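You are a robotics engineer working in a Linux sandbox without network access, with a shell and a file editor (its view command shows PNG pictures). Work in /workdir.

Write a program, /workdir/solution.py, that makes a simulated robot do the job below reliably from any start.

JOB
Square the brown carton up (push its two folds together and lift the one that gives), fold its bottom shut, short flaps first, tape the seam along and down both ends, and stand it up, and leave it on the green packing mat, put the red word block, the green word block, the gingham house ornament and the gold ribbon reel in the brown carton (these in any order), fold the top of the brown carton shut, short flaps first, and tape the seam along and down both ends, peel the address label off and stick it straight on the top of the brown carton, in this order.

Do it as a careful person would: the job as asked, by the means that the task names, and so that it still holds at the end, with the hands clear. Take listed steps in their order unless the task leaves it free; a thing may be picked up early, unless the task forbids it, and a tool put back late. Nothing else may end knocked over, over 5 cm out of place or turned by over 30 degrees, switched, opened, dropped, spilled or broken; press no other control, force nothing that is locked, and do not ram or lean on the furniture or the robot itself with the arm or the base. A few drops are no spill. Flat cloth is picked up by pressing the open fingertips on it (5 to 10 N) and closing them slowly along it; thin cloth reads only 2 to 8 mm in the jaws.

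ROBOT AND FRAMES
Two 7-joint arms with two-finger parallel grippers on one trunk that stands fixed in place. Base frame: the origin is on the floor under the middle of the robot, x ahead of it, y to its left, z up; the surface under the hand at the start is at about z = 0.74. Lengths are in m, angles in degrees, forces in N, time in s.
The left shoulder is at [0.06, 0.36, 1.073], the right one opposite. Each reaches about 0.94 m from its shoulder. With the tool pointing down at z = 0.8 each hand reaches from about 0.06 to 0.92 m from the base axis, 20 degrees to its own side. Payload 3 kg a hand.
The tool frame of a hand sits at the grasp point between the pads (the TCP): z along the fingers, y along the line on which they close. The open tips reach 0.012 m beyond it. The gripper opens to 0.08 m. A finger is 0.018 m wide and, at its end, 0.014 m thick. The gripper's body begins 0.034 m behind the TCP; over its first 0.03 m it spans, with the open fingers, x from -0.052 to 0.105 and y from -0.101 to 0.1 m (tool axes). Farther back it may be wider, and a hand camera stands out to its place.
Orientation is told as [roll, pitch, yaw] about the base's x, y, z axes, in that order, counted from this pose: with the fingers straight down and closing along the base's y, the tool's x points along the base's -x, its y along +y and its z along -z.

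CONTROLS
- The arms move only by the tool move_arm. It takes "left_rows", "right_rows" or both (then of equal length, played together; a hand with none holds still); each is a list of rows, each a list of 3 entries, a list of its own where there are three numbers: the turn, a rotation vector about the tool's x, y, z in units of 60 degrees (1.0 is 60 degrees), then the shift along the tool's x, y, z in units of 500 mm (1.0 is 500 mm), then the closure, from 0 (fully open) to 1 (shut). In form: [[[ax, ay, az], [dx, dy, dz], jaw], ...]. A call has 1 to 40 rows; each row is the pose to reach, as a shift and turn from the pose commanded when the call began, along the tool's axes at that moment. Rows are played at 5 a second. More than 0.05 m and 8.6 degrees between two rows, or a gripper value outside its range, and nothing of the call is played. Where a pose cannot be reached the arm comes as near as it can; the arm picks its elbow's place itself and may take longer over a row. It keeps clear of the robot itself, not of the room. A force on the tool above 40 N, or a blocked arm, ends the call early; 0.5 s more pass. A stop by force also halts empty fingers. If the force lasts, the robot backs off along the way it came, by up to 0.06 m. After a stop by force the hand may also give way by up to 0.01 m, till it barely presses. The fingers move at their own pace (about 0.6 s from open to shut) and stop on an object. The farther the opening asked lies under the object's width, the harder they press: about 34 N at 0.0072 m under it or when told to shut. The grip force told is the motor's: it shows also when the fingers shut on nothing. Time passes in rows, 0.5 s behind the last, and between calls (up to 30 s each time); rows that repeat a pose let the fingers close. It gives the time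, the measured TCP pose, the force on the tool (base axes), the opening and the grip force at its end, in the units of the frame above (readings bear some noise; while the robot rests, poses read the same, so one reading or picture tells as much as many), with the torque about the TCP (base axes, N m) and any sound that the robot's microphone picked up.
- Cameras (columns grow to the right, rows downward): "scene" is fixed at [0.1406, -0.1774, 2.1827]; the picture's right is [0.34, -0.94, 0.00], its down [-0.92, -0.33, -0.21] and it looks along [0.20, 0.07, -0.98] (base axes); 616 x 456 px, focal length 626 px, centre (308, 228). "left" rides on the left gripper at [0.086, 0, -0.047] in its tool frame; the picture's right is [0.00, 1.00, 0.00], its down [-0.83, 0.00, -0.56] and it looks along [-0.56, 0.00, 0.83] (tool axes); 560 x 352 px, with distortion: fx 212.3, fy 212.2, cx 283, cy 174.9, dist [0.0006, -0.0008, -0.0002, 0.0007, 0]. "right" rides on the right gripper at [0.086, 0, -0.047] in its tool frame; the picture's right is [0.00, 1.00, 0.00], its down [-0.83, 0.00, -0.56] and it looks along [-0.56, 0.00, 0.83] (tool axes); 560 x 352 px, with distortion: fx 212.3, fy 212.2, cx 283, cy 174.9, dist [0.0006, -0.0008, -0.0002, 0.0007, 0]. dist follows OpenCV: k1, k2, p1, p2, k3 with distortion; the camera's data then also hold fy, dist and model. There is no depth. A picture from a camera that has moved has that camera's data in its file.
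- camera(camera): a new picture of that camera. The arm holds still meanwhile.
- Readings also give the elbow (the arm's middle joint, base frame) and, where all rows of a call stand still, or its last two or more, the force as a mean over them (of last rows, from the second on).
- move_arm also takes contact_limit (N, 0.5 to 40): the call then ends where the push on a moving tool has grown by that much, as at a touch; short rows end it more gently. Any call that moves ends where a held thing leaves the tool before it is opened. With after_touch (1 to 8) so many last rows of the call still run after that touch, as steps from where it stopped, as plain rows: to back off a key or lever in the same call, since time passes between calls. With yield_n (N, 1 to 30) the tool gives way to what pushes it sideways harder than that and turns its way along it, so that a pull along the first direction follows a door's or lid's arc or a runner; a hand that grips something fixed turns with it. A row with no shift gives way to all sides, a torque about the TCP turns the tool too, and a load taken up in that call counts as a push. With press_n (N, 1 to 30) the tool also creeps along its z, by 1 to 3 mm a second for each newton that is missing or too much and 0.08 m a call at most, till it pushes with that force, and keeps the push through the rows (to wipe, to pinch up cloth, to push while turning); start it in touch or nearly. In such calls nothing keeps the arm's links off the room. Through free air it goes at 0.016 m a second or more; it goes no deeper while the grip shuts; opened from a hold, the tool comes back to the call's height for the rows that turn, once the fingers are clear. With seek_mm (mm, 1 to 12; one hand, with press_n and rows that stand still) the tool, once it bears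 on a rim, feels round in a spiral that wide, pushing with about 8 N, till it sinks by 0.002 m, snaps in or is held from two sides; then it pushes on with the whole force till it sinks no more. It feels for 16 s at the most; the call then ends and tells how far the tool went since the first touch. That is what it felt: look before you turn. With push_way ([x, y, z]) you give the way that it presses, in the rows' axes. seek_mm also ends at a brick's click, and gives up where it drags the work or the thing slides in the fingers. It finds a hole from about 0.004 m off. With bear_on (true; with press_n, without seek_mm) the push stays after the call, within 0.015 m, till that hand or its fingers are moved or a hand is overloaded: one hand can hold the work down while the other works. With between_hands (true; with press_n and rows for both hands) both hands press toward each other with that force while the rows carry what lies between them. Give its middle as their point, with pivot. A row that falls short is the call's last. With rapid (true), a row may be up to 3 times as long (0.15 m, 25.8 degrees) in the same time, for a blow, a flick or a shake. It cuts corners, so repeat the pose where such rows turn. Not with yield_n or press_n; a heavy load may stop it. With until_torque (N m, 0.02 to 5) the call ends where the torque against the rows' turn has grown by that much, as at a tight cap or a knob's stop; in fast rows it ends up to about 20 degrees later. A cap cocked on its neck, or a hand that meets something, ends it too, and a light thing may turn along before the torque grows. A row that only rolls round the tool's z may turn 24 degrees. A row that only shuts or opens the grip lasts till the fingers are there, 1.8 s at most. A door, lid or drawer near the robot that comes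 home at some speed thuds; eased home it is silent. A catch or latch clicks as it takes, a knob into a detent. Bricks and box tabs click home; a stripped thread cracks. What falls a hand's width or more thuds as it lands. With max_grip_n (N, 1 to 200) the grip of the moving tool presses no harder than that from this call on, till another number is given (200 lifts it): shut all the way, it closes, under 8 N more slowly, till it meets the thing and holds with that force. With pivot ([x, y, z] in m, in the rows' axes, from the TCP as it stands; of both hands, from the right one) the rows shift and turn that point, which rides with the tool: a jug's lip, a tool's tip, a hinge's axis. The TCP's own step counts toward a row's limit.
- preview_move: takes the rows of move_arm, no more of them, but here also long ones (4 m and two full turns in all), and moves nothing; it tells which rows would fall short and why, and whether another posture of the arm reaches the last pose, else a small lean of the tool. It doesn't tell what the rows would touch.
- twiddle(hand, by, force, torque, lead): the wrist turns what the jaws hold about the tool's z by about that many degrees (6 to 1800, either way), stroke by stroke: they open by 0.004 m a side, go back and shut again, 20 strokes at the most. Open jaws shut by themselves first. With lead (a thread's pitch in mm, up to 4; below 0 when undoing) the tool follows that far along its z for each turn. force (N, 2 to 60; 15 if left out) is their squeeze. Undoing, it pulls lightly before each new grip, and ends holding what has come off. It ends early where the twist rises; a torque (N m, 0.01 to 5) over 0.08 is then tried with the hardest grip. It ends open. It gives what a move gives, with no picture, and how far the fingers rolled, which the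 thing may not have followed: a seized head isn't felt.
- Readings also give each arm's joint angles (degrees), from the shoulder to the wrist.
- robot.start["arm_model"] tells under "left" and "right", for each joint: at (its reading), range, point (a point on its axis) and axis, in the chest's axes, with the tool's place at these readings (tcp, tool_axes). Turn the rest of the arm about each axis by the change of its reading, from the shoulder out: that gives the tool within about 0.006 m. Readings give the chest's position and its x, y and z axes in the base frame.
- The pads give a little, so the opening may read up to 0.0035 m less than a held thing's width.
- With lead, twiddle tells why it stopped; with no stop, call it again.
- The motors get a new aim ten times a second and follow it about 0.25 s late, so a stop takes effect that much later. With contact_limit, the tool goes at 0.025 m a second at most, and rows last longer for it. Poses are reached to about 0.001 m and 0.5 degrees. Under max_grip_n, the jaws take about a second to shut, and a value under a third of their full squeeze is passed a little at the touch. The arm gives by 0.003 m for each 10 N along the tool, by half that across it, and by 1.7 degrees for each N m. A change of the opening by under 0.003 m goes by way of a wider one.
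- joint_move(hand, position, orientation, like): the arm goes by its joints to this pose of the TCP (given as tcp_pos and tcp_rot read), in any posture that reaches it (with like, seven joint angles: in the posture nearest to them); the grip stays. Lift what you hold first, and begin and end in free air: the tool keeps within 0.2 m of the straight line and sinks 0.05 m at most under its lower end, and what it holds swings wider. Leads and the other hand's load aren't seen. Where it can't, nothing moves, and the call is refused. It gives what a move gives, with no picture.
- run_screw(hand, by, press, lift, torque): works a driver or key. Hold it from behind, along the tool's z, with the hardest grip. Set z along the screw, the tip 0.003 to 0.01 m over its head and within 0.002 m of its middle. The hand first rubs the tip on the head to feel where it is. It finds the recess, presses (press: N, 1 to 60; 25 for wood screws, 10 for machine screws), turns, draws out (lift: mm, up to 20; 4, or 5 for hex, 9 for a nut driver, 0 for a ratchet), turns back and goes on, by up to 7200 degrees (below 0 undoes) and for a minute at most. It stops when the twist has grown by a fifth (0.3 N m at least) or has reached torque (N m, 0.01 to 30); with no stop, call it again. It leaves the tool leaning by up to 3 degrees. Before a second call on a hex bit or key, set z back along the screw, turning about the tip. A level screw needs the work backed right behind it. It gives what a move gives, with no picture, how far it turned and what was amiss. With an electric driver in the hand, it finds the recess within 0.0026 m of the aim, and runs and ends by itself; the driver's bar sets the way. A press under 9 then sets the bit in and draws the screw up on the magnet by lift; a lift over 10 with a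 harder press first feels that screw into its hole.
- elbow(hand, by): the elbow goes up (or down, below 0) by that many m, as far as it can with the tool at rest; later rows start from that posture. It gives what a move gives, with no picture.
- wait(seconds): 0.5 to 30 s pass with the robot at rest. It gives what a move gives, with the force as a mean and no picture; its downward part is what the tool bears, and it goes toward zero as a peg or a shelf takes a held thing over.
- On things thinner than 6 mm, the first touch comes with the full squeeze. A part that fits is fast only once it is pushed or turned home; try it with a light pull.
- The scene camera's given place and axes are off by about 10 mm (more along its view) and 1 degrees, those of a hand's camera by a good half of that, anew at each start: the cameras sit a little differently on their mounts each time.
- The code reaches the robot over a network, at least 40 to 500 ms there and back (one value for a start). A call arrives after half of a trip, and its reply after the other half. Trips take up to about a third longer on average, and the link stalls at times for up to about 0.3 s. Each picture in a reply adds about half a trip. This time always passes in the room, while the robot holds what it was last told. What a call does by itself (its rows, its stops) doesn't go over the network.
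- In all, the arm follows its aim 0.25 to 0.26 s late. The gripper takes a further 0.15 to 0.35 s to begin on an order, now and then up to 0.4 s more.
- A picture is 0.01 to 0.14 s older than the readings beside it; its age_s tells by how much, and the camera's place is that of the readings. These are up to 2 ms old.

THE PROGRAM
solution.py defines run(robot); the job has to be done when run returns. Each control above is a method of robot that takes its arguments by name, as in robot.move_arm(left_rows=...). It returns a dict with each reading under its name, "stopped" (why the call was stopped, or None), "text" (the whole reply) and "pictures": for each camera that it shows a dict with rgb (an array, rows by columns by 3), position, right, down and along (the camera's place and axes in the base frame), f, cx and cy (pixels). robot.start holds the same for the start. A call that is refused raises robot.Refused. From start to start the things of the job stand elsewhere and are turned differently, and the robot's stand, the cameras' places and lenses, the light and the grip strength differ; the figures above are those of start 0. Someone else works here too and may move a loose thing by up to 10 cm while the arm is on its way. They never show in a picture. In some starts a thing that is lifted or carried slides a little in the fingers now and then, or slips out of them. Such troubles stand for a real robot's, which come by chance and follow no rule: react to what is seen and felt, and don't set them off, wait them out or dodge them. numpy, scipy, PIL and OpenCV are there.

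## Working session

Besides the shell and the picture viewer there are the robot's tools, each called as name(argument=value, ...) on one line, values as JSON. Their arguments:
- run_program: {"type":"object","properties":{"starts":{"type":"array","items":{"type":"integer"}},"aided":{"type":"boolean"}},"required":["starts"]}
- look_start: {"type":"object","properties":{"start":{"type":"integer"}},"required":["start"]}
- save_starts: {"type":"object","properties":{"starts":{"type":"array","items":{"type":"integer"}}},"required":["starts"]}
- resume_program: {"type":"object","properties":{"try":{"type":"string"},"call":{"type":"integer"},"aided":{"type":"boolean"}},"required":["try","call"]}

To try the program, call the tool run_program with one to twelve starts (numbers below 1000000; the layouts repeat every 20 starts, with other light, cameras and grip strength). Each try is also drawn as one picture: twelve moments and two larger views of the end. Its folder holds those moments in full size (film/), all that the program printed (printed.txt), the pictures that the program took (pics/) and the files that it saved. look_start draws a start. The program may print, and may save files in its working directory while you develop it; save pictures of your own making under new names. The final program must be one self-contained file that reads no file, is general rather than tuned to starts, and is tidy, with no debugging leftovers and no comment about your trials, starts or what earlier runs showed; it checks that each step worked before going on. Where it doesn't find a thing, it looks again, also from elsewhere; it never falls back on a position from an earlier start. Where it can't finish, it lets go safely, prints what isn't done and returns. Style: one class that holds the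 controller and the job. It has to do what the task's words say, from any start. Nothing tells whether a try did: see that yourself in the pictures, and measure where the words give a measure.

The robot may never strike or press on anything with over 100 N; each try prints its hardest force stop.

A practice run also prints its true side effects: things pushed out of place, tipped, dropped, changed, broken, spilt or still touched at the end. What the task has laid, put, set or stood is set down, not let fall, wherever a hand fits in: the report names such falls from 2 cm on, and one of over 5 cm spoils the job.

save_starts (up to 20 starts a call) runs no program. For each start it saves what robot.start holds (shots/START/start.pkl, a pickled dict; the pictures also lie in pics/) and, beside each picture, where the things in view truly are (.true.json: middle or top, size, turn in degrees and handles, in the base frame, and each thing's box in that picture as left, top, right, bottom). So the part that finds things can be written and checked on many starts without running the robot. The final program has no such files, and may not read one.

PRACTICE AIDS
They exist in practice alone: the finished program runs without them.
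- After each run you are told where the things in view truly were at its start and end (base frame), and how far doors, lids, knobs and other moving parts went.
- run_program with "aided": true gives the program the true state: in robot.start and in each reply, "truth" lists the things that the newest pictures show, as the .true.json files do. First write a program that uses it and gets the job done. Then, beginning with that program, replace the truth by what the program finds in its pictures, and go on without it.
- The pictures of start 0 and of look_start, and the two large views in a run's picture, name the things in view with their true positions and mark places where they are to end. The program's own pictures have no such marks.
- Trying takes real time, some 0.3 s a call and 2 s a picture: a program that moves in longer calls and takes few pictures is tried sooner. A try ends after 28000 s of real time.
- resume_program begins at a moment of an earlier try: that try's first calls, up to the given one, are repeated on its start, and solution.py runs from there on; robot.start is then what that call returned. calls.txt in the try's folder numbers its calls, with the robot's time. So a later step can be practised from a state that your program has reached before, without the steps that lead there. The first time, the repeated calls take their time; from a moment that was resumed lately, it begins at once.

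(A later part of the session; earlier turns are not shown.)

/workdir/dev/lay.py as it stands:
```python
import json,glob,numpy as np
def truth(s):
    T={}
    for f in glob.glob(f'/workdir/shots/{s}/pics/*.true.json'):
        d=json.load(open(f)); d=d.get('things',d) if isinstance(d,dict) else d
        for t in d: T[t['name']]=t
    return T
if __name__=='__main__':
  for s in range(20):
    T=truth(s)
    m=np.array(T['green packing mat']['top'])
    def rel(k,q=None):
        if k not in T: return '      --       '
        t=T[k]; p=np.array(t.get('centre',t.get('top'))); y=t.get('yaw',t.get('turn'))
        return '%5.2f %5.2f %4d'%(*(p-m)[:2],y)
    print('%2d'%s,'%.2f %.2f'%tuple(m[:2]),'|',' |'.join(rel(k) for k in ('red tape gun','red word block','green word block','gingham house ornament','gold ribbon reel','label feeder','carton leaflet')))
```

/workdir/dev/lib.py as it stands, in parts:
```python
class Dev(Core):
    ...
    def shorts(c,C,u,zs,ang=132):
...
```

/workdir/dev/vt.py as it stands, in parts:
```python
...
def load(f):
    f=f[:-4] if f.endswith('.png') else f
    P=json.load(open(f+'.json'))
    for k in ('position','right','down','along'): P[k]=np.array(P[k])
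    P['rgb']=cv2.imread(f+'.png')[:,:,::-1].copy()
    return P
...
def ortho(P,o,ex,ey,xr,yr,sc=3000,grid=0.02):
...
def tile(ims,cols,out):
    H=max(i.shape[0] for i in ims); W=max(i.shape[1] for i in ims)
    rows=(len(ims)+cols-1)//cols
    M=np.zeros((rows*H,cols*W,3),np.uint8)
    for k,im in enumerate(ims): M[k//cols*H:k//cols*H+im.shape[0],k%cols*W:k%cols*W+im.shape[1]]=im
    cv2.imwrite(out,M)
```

```bash
cd /workdir; for r in 005 006 007 008 009 010; do echo "== $r"; cut -c1-130 runs/${r}_start0/log.txt | sed 's/  */ /g'; done; sed -n '/^def run/,$p' runs/006_start0/solution.py; sed -n '/^def run/,$p' runs/007_start0/solution.py
```

```text
== 005
#2 t=2 L [0.45,0.398,1.05] [0.9,0.5,-0.6] R [0.448,-0.549,1.05] [0.1,1.2,0.1] bbf=0 btf=0 bw=178
 #4 stopped in row 1 (right hand): the force on the tool changed by as much as was asked; the commanded pose now lies on the row'
#4 t=7 touch L [0.449,0.398,1.05] [-0.2,0.3,-0.2] R [0.473,-0.233,0.765] [-0.7,-0.7,0.5] bbf=0 btf=0 bw=178 fbf=0 ftf=0 lbf=0 ltf=
#5 t=10 dragged L [0.449,0.398,1.05] [-0.1,0.,-0.5] R [0.461,-0.195,0.764] [1.6,-1.7,5.7] bbf=0 btf=0 bw=178 fbf=0 ftf=0 lbf=0 ltf
 short right 0.007 [0.6, -2.0, -12.3, 145.6, -0.1, 36.5, -11.7]
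#6 t=13 L [0.45,0.398,1.05] [1.1,0.1,-0.2] R [0.504,-0.451,0.924] [0.1,-0.3,-0.1] bbf=0 btf=0 bw=178 fbf=0 ftf=0 ltf=0 lw=2
[0.48,-0.384,0.749] [0.464,-0.164,0.749] [0.073,-0.997,0.]
[30.4, 9.3, 10.5, 137.0, 11.9, 27.3, -55.2] [0.6, -3.2, -8.6, 150.2, 15.8, 36.3, 65.0]
#8 t=18 down L [0.452,0.012,0.754] [-4.9,0.5,9.1] R [0.482,-0.405,0.758] [-1.8,-0.4,4.9] bbf=0 btf=0 bw=178 fbf=0 ftf=0 lbf=0 ltf=
#9 t=20 left in L [0.452,-0.009,0.756] [0.4,0.5,-0.4] R [0.482,-0.404,0.758] [-0.8,-0.1,3.1] bbf=0 btf=0 bw=178 fbf=0 ftf=0 lbf=0 
 #10 stopped in row 1 (right hand): the force on the tool changed by as much as was asked; the commanded pose now lies on the row
#10 t=21 right in L [0.452,-0.009,0.756] [0.1,0.1,0.1] R [0.482,-0.4,0.758] [1.6,0.5,2.9] bbf=0 btf=0 bw=178 fbf=0 ftf=0 lbf=0 ltf
[0.481,-0.389,0.749] [0.464,-0.169,0.749]
#12 t=24 lift 10 L [0.452,-0.008,0.756] [-0.2,3.2,-0.8] R [0.481,-0.397,0.782] [0.,-3.1,0.6] bbf=0 btf=0 bw=178 fbf=0 ftf=0 lbf=0 
#13 t=26 lift 20 L [0.452,-0.009,0.756] [-0.4,0.3,0.8] R [0.481,-0.389,0.807] [0.1,-0.3,-0.6] bbf=0 btf=0 bw=178 fbf=0 ftf=0 lbf=0
#14 t=27 lift 30 L [0.452,-0.009,0.756] [0.6,-0.2,0.4] R [0.48,-0.373,0.83] [0.2,0.4,-0.4] bbf=0 btf=0 bw=178 fbf=0 ftf=0 lbf=0 lt
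== 006
#1 t=22 L [0.452,-0.009,0.756] [0.3,0.4,0.4] R [0.482,-0.4,0.758] [0.6,1.5,4.2] bbf=0 btf=0 bw=178 fbf=0 ftf=0 lbf=0 ltf=0 lw=2
#2 t=24 L [0.452,-0.009,0.756] [-0.6,1.,0.2] R [0.481,-0.4,0.758] [0.8,0.7,1.3] bbf=0 btf=0 bw=178 fbf=0 ftf=0 lbf=0 ltf=0 lw=2
#3 t=25 L [0.452,-0.009,0.756] [-0.4,0.1,0.] R [0.481,-0.401,0.758] [0.1,1.9,1.4] bbf=0 btf=0 bw=178 fbf=0 ftf=0 lbf=0 ltf=0 lw=2
[0.481, -0.389, 0.749] 2.000
#4 t=26 L [0.452,-0.009,0.756] [-0.3,0.2,-0.1] R [0.481,-0.399,0.758] [1.1,-1.9,2.6] bbf=0 btf=0 bw=178 fbf=0 ftf=0 lbf=0 ltf=0 l
[0.481, -0.388, 0.748] 2.000
#5 t=27 L [0.452,-0.008,0.755] [-0.3,2.5,-0.6] R [0.481,-0.398,0.758] [-0.8,-2.5,3.] bbf=0 btf=0 bw=178 fbf=0 ftf=0 lbf=0 ltf=0 l
[0.481, -0.388, 0.748] 2.000
#6 t=28 L [0.452,-0.008,0.756] [-0.8,3.4,0.] R [0.481,-0.398,0.758] [1.6,-5.3,3.1] bbf=0 btf=0 bw=178 fbf=0 ftf=0 lbf=0 ltf=0 lw=
[0.481, -0.387, 0.748] 2.000
#7 t=29 L [0.452,-0.007,0.755] [-1.1,4.8,-1.] R [0.48,-0.397,0.758] [0.5,-5.8,0.7] bbf=0 btf=0 bw=178 fbf=0 ftf=0 lbf=0 ltf=0 lw=
[0.48, -0.386, 0.749] 2.000
#8 t=30 L [0.452,-0.007,0.755] [-0.5,7.3,0.5] R [0.48,-0.397,0.758] [0.7,-7.7,1.7] bbf=0 btf=0 bw=178 fbf=0 ftf=0 lbf=0 ltf=0 lw=
[0.481, -0.386, 0.748] 2.000
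#9 t=31 L [0.452,-0.007,0.755] [-1.2,6.6,-0.4] R [0.48,-0.397,0.758] [0.2,-7.9,1.] bbf=0 btf=0 bw=178 fbf=0 ftf=0 lbf=0 ltf=0 lw=
[0.481, -0.386, 0.749] 2.000
#10 t=32 L [0.452,-0.006,0.755] [-0.7,8.7,0.3] R [0.48,-0.396,0.758] [1.2,-9.2,-0.8] bbf=0 btf=0 bw=178 fbf=0 ftf=0 lbf=0 ltf=0 l
[0.481, -0.385, 0.749] 2.000
#11 t=33 L [0.452,-0.006,0.755] [-0.7,9.7,-0.1] R [0.481,-0.395,0.758] [0.2,-10.4,1.5] bbf=0 btf=0 bw=178 fbf=0 ftf=0 lbf=0 ltf=0
[0.481, -0.385, 0.749] 2.000
#12 t=34 L [0.452,-0.005,0.755] [0.1,12.,0.5] R [0.48,-0.395,0.758] [0.6,-9.6,1.4] bbf=0 btf=0 bw=178 fbf=0 ftf=0 lbf=0 ltf=0 lw=
[0.48, -0.384, 0.749] 2.000
#13 t=36 L [0.452,-0.005,0.755] [-1.1,11.,-0.2] R [0.48,-0.394,0.758] [0.8,-12.2,1.9] bbf=0 btf=0 bw=178 fbf=0 ftf=0 lbf=0 ltf=0 
[0.48, -0.384, 0.749] 2.000
 short right 0.006 [-1.9, 22.7, -0.1, 145.9, 38.3, 15.5, 46.7]
#14 t=37 L [0.452,-0.004,0.755] [-1.3,14.,0.9] R [0.48,-0.393,0.759] [1.3,-14.9,2.3] bbf=0 btf=0 bw=178 fbf=0 ftf=0 lbf=0 ltf=0 l
[0.48, -0.383, 0.749] 2.000
 short right 0.007 [-1.8, 22.6, -0.1, 146.0, 38.3, 15.5, 46.7]
#15 t=38 L [0.452,-0.004,0.755] [-1.2,14.7,0.7] R [0.48,-0.393,0.759] [1.1,-15.9,0.3] bbf=0 btf=0 bw=178 fbf=0 ftf=0 lbf=0 ltf=0 
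[0.48, -0.383, 0.749] 2.000
 short right 0.007 [-1.7, 22.7, -0.1, 145.9, 38.3, 15.4, 46.9]
#16 t=39 L [0.452,-0.003,0.755] [-2.,16.7,2.] R [0.48,-0.393,0.758] [1.7,-17.8,2.4] bbf=0 btf=0 bw=178 fbf=0 ftf=0 lbf=0 ltf=0 lw
[0.481, -0.382, 0.749] 2.000
== 007
#1 t=38 L [0.452,-0.004,0.755] [-0.9,14.1,0.9] R [0.48,-0.393,0.759] [0.9,-13.3,1.5] bbf=0 btf=0 bw=178 fbf=0 ftf=0 lbf=0 ltf=0 l
#3 [0.48,-0.393,0.762] [-1.48,14.06,0.47] [1.06,-13.71,-0.45] [0.48, -0.383, 0.752] [0.464, -0.163, 0.75] 2.000
#5 [0.48,-0.393,0.765] [-1.35,14.05,0.25] [1.35,-13.8,-0.23] [0.48, -0.383, 0.755] [0.464, -0.163, 0.752] 2.100
#7 [0.48,-0.393,0.768] [-1.26,14.24,0.26] [1.21,-14.13,-0.38] [0.48, -0.383, 0.759] [0.464, -0.163, 0.753] 2.100
#9 [0.481,-0.392,0.772] [-1.57,15.25,0.44] [0.88,-15.35,0.7] [0.481, -0.381, 0.763] [0.464, -0.162, 0.763] 7.300
#11 [0.481,-0.391,0.777] [-1.73,17.13,1.02] [1.03,-17.5,1.6] [0.482, -0.38, 0.768] [0.465, -0.161, 0.768] 9.200
#13 [0.48,-0.389,0.782] [-1.48,17.68,1.1] [1.61,-18.71,2.12] [0.481, -0.379, 0.773] [0.464, -0.159, 0.773] 11.100
#15 [0.48,-0.389,0.786] [-1.8,18.8,0.93] [1.14,-19.22,2.23] [0.48, -0.378, 0.776] [0.464, -0.158, 0.776] 12.600
#17 [0.48,-0.387,0.79] [-1.9,19.59,1.32] [1.93,-21.05,3.47] [0.48, -0.376, 0.78] [0.464, -0.157, 0.781] 14.200
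#19 [0.481,-0.385,0.795] [-2.06,20.51,1.24] [1.14,-22.02,4.15] [0.481, -0.375, 0.785] [0.464, -0.155, 0.785] 16.000
#21 [0.48,-0.384,0.799] [-1.92,22.09,1.6] [2.9,-23.91,5.23] [0.481, -0.373, 0.789] [0.464, -0.153, 0.79] 17.800
#23 [0.48,-0.38,0.809] [-1.96,22.62,1.53] [2.55,-21.21,6.26] [0.48, -0.369, 0.799] [0.464, -0.15, 0.799] 21.700
#25 [0.48,-0.376,0.819] [-1.88,22.79,1.52] [1.15,-21.61,8.51] [0.48, -0.365, 0.809] [0.463, -0.146, 0.809] 25.700
#27 [0.48,-0.371,0.829] [-2.36,22.6,1.46] [1.09,-19.52,9.25] [0.48, -0.36, 0.819] [0.463, -0.141, 0.819] 30.200
#29 [0.479,-0.366,0.838] [-2.24,21.69,0.89] [1.01,-18.93,9.95] [0.48, -0.355, 0.827] [0.463, -0.136, 0.827] 33.900
#31 [0.479,-0.359,0.847] [-1.67,21.33,0.6] [2.02,-17.5,11.43] [0.479, -0.348, 0.837] [0.462, -0.129, 0.837] 38.500
#33 [0.478,-0.353,0.855] [-1.71,21.43,0.31] [2.27,-18.48,13.77] [0.479, -0.342, 0.845] [0.462, -0.122, 0.845] 42.500
#35 [0.477,-0.345,0.863] [-1.16,21.,-0.15] [3.32,-17.02,15.12] [0.477, -0.334, 0.853] [0.461, -0.115, 0.853] 46.700
 short right 0.006 [7.4, 1.6, -5.2, 152.2, 21.6, 28.0, 68.9]
#37 [0.477,-0.338,0.87] [-1.88,20.64,-0.38] [0.68,-16.85,16.92] [0.477, -0.327, 0.86] [0.46, -0.107, 0.86] 50.900
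 short right 0.006 [7.9, 0.5, -4.8, 152.3, 21.0, 28.8, 70.5]
#39 [0.477,-0.329,0.876] [-2.31,20.14,-0.72] [-0.66,-16.31,19.28] [0.477, -0.318, 0.866] [0.46, -0.099, 0.867] 55.000
 short right 0.007 [8.5, -0.6, -4.2, 152.4, 20.5, 29.5, 72.3]
#41 [0.476,-0.32,0.882] [-2.16,20.14,-0.98] [0.23,-15.06,21.6] [0.476, -0.308, 0.873] [0.459, -0.089, 0.873] 59.500
== 008
A [0.47,-0.232,0.744]
#3 [0.477,-0.327,0.875] [-1.03,14.52,-1.29] [0.21,-10.61,12.94] [0.459, -0.093, 0.873] 59.000
 #4 stopped in row 5 (right hand): passed its limit at 45 N (the readings are from after the stop) 
#5 [0.479,-0.337,0.869] [-0.31,2.83,-1.09] [0.28,-2.76,2.21] [0.46, -0.103, 0.865] 54.100
 short right 0.018 [-4.8, 15.3, -9.4, 139.5, 58.1, 63.2, 25.9]
#7 50 [0.481,-0.347,0.852] [-1.95,17.12,2.45] [1.35,-26.75,24.71] [0.462, -0.113, 0.851] 45.800
 short right 0.016 [-6.0, 19.0, -10.0, 137.6, 57.9, 63.4, 23.6]
#9 40 [0.482,-0.363,0.833] [-1.82,18.59,3.77] [1.74,-26.94,18.44] [0.463, -0.129, 0.832] 36.100
 short right 0.015 [-7.0, 22.8, -10.2, 135.7, 58.4, 63.1, 21.0]
#11 30 [0.483,-0.375,0.811] [-1.87,20.35,4.49] [1.58,-26.18,12.73] [0.464, -0.141, 0.81] 26.300
 short right 0.015 [-5.5, 17.3, -9.6, 138.5, 57.9, 63.1, 24.9]
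#13 45 [0.481,-0.355,0.842] [-2.14,22.31,4.08] [-0.22,-27.59,20.87] [0.463, -0.121, 0.841] 40.300
 #14 stopped in row 4 (right hand): passed its limit at 41 N (the readings are from after the stop) 
#15 60 [0.481,-0.342,0.855] [-1.13,4.68,0.7] [0.03,-3.76,2.33] [0.462, -0.108, 0.854] 47.000
 #16 stopped in row 7 (right hand): passed its limit at 43 N (the readings are from after the stop) 
#17 75 [0.479,-0.309,0.88] [-0.33,4.32,0.48] [0.87,-4.72,2.39] [0.46, -0.075, 0.875] 61.300
 #18 stopped in row 5 (right hand): passed its limit at 50 N (the readings are from after the stop) 
#19 90 [0.477,-0.287,0.891] [-1.72,8.51,4.01] [-0.18,-7.33,2.27] [0.459, -0.053, 0.884] 69.800
 #21 stopped in row 2 (right hand): passed its limit at 43 N (the readings are from after the stop) 
#22 80 [0.478,-0.284,0.891] [-1.36,5.54,2.03] [-0.28,-5.71,2.73] [0.459, -0.051, 0.885] 70.000
 short right 0.012 [3.2, 4.5, -4.8, 146.5, 52.7, 46.5, 40.9]
#24 70 [0.479,-0.302,0.878] [-0.62,5.38,2.09] [1.75,-15.26,22.95] [0.461, -0.069, 0.873] 59.700
 short right 0.008 [-3.3, 12.8, -7.4, 141.4, 60.0, 61.6, 27.5]
#26 60 [0.479,-0.321,0.861] [-0.86,9.06,3.37] [3.14,-13.53,14.82] [0.462, -0.086, 0.86] 50.700
#28 50 [0.48,-0.338,0.843] [-0.59,8.11,3.07] [2.55,-9.72,7.72] [0.463, -0.104, 0.842] 41.100
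== 009
#3 0.004 [0.476,-0.321,0.883] [-1.33,15.01,-1.47] [1.04,-10.62,14.31] [0.459, -0.09, 0.874] 60.000
#5 0.007 [0.476,-0.322,0.884] [-0.85,9.53,-1.19] [1.26,-6.79,8.94] [0.459, -0.091, 0.875] 60.900
 short right 0.007 [8.2, -1.3, -4.4, 152.7, 19.9, 30.1, 72.3]
#7 0.010 [0.474,-0.323,0.885] [-0.3,6.07,-1.42] [1.02,-5.07,5.57] [0.458, -0.092, 0.876] 61.200
 short right 0.008 [8.1, -1.4, -4.5, 152.6, 19.7, 30.4, 72.3]
#9 0.012 [0.474,-0.324,0.885] [-0.26,2.75,-1.24] [0.37,-2.72,1.49] [0.458, -0.093, 0.877] 61.500
 short right 0.009 [8.1, -1.5, -4.5, 152.5, 19.5, 30.6, 72.4]
#11 0.014 [0.475,-0.323,0.887] [-0.29,2.07,-1.27] [0.17,-2.02,0.43] [0.459, -0.093, 0.877] 61.500
 short right 0.009 [7.9, -1.9, -4.6, 152.4, 19.2, 31.0, 72.5]
#13 0.017 [0.475,-0.325,0.889] [-0.11,1.58,-1.03] [0.01,-1.24,0.03] [0.459, -0.095, 0.877] 60.300
 short right 0.010 [7.8, -2.3, -4.7, 152.5, 18.9, 31.4, 72.5]
#15 0.020 [0.474,-0.326,0.891] [-0.05,1.55,-1.] [0.29,-1.88,0.14] [0.459, -0.096, 0.876] 58.800
 short right 0.011 [3.6, -11.7, -7.4, 150.0, 12.2, 43.7, 73.1]
#17 [0.476,-0.367,0.959] [-0.13,-0.08,-0.12] [-0.17,-0.06,-0.24] [0.463, -0.166, 0.797] 20.900
#18 [0.476,-0.367,0.959] [0.,0.06,0.12] [-0.02,0.03,0.01] [0.463, -0.166, 0.797] 20.900
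== 010
#3 [0.475,-0.322,0.884] [-1.17,12.71,-1.53] [1.04,-9.35,12.43] [0.459, -0.091, 0.875] 60.300
[0.008,-0.163,-0.987] [0.03,-0.444,-0.896]
#5 [0.475,-0.322,0.884] [-3.12,11.21,3.2] [0.81,-8.85,12.98] [0.459, -0.091, 0.879] 61.800
#7 [0.474,-0.309,0.89] [-2.56,11.01,3.57] [1.26,-7.91,13.43] [0.458, -0.079, 0.886] 67.200
#9 [0.473,-0.297,0.895] [-2.49,10.53,3.25] [1.33,-5.81,11.47] [0.457, -0.066, 0.891] 72.500
#11 [0.472,-0.284,0.9] [-2.09,9.37,3.27] [0.21,-4.84,13.25] [0.456, -0.053, 0.895] 78.100
 short left 0.006 [-122.6, 36.5, 117.1, 161.8, -8.7, 35.3, -79.1]
#13 left off [0.472,-0.284,0.899] [-0.09,0.16,0.01] [0.55,-4.02,12.11] [0.455, -0.053, 0.889] 76.100
#15 [0.471,-0.27,0.902] [-0.33,0.01,-0.03] [1.54,-2.97,12.22] [0.454, -0.039, 0.892] 81.600
#17 [0.47,-0.256,0.904] [0.05,0.02,-0.28] [-0.45,-2.55,13.31] [0.453, -0.025, 0.893] 86.900
#19 [0.469,-0.241,0.904] [0.09,0.04,-0.05] [1.67,-1.01,9.51] [0.452, -0.011, 0.894] 92.400
#21 [0.467,-0.228,0.903] [0.23,0.01,0.29] [3.21,0.1,11.59] [0.451, 0.003, 0.892] 97.400
 short right 0.006 [15.0, -2.2, 3.5, 151.2, 20.4, 30.0, 86.8]
#23 [0.467,-0.214,0.901] [-0.02,-0.06,-0.35] [-2.43,1.86,15.35] [0.45, 0.017, 0.89] 103.000
 short right 0.007 [15.9, -1.2, 4.5, 150.7, 20.6, 29.2, 88.3]
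#25 [0.465,-0.2,0.898] [0.15,-0.03,-0.06] [-1.04,2.43,12.1] [0.448, 0.03, 0.886] 108.300
 short right 0.007 [16.7, -0.1, 5.4, 150.3, 21.1, 28.1, 89.2]
#27 [0.464,-0.188,0.893] [0.15,-0.2,0.21] [0.1,4.63,14.58] [0.447, 0.042, 0.881] 113.300
 short right 0.008 [17.5, 1.7, 6.2, 149.6, 21.2, 26.8, 90.6]
#29 [0.464,-0.176,0.886] [-0.26,-0.36,-0.19] [-0.93,3.43,8.72] [0.447, 0.055, 0.873] 120.200
 short right 0.009 [18.2, 3.5, 6.9, 149.2, 21.5, 25.2, 91.5]
#31 [0.462,-0.166,0.876] [-0.09,-0.2,-0.07] [0.44,1.63,3.74] [0.445, 0.064, 0.863] 126.900
 short right 0.008 [18.8, 5.8, 7.4, 148.5, 21.8, 23.6, 92.1]
#33 [0.463,-0.158,0.866] [0.15,-0.36,0.05] [-0.68,0.92,1.85] [0.445, 0.073, 0.853] 133.300
#35 [0.464,-0.153,0.862] [-0.26,-0.28,0.16] [-1.88,-7.62,19.08] [0.446, 0.078, 0.849] 135.000
 short right 0.009 [18.6, -7.2, 7.1, 147.2, 16.8, 37.5, 98.3]
#37 [0.46,-0.152,0.954] [-0.05,0.03,-0.1] [0.06,-0.07,-0.05] [0.452, -0.006, 0.894] 90.300
def run(robot):
    c=Core(robot); c.wait(0.5)
    a,b,u=c.cartonT(); v=np.cross(Z,u)
    p,R=c.pose('right'); c.state()
    c.move(right=(p+Z*0.002,R)); c.state()
    p=p+Z*0.002
    for i in range(14):
        c.move(right=(p-u*0.001*(i+1),R)); c.state(); c.log(c.T['brown carton back wall']['pivot'],c.T['brown carton left wall']['now'])
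        if c.force('right')@u>25: break
def run(robot):
    c=Core(robot); c.wait(0.5)
    a,b,u=c.cartonT(); v=np.cross(Z,u)
    p,R=c.pose('right'); c.state()
    def st():
        r=c.wait(0.5)
        c.log('#%d'%c.n,c.pose('right')[0],V(*r['left_mean force']),V(*r['right_mean force']),c.T['brown carton back wall']['pivot'],c.T['brown carton left wall']['pivot'],c.T['brown carton left wall']['now'])
    for i in range(10):
        p=c.cmd['right'][0]
        c.move(right=(p+Z*0.004-u*0.0003*i,R)); st()
    for i in range(10):
        th=c.T['brown carton left wall']['now']; cc,ss=cs(th+2)
        p=c.cmd['right'][0]
        c.move(right=(p+(Z*cc-u*ss)*0.010,R)); st()
```

```bash
cd /workdir
cat > dev/lay2.py <<'EOF'
from lay import *
import cv2
np.set_printoptions(precision=3,suppress=True)
for s in range(20):
    T=truth(s)
    print(s,T['green packing mat']['top'][2],T['green packing mat'].get('size'),[(k[13:],t.get('now'),t.get('pivot',[0,0,0])[2]) for k,t in T.items() if 'wall' in k], T.get('brown carton inside',{}).get('yaw'), T.get('brown carton inside',{}).get('top'))
EOF
cd dev; python3 lay2.py; cat > lay3.py <<'EOF'
from vt import *
from lay import truth
ims=[]
for s in range(20):
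    P=load(f'/workdir/shots/{s}/pics/000_scene'); m=truth(s)['green packing mat']['top']
    im=ortho(P,(m[0],m[1],0.745),-Y,X,(-0.55,0.48),(-0.25,0.42),sc=380,grid=0)
    cv2.putText(im,str(s),(3,16),0,0.6,(0,255,255),2); ims.append(im)
tile(ims,4,'/workdir/view/a.png')
EOF
python3 lay3.py
```

```text
0 0.74 [0.4, 0.32] [('back wall', 178.0, 0.749), ('left wall', 2.0, 0.749)] -80.0 [0.416, -0.161, 0.818]
1 0.74 [0.4, 0.32] [('back wall', 178.0, 0.749), ('left wall', 2.0, 0.749)] -73.0 [0.354, -0.174, 0.818]
2 0.74 [0.4, 0.32] [('back wall', 178.0, 0.749), ('left wall', 2.0, 0.749)] -106.0 [0.445, -0.115, 0.818]
3 0.74 [0.4, 0.32] [('back wall', 178.0, 0.749), ('left wall', 2.0, 0.749)] -58.0 [0.5, -0.218, 0.818]
4 0.74 [0.4, 0.32] [('back wall', 178.0, 0.749), ('left wall', 2.0, 0.749)] -86.0 [0.435, -0.13, 0.818]
5 0.74 [0.4, 0.32] [('back wall', 178.0, 0.749), ('left wall', 2.0, 0.749)] -56.0 [0.372, -0.055, 0.818]
6 0.74 [0.4, 0.32] [('back wall', 178.0, 0.749), ('left wall', 2.0, 0.749)] -58.0 [0.461, -0.141, 0.818]
7 0.74 [0.4, 0.32] [('left wall', 2.0, 0.749), ('back wall', 178.0, 0.749)] -86.0 [0.335, -0.095, 0.818]
8 0.74 [0.4, 0.32] [('back wall', 178.0, 0.749), ('left wall', 2.0, 0.749)] -66.0 [0.464, -0.096, 0.818]
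9 0.74 [0.4, 0.32] [('back wall', 178.0, 0.749), ('left wall', 2.0, 0.749)] -91.0 [0.58, -0.002, 0.818]
10 0.74 [0.4, 0.32] [('left wall', 2.0, 0.749)] 6.0 [0.554, -0.226, 0.818]
11 0.74 [0.4, 0.32] [('back wall', 178.0, 0.749)] -147.0 [0.642, -0.091, 0.818]
12 0.74 [0.4, 0.32] [('back wall', 178.0, 0.749), ('left wall', 2.0, 0.749)] -73.0 [0.516, -0.06, 0.818]
13 0.74 [0.4, 0.32] [('back wall', 178.0, 0.749), ('left wall', 2.0, 0.749)] -90.0 [0.416, -0.11, 0.818]
14 0.74 [0.4, 0.32] [('back wall', 178.0, 0.749), ('left wall', 2.0, 0.749)] -101.0 [0.418, -0.051, 0.818]
15 0.74 [0.4, 0.32] [('back wall', 178.0, 0.749), ('left wall', 2.0, 0.749)] -104.0 [0.428, -0.044, 0.818]
16 0.74 [0.4, 0.32] [('back wall', 178.0, 0.749), ('left wall', 2.0, 0.749)] -113.0 [0.526, -0.184, 0.818]
17 0.74 [0.4, 0.32] [('back wall', 178.0, 0.749), ('left wall', 2.0, 0.749)] -86.0 [0.339, -0.111, 0.818]
18 0.74 [0.4, 0.32] [('back wall', 178.0, 0.749)] -71.0 [0.472, -0.157, 0.818]
19 0.74 [0.4, 0.32] [('back wall', 178.0, 0.749), ('left wall', 2.0, 0.749)] -90.0 [0.47, -0.099, 0.818]
```

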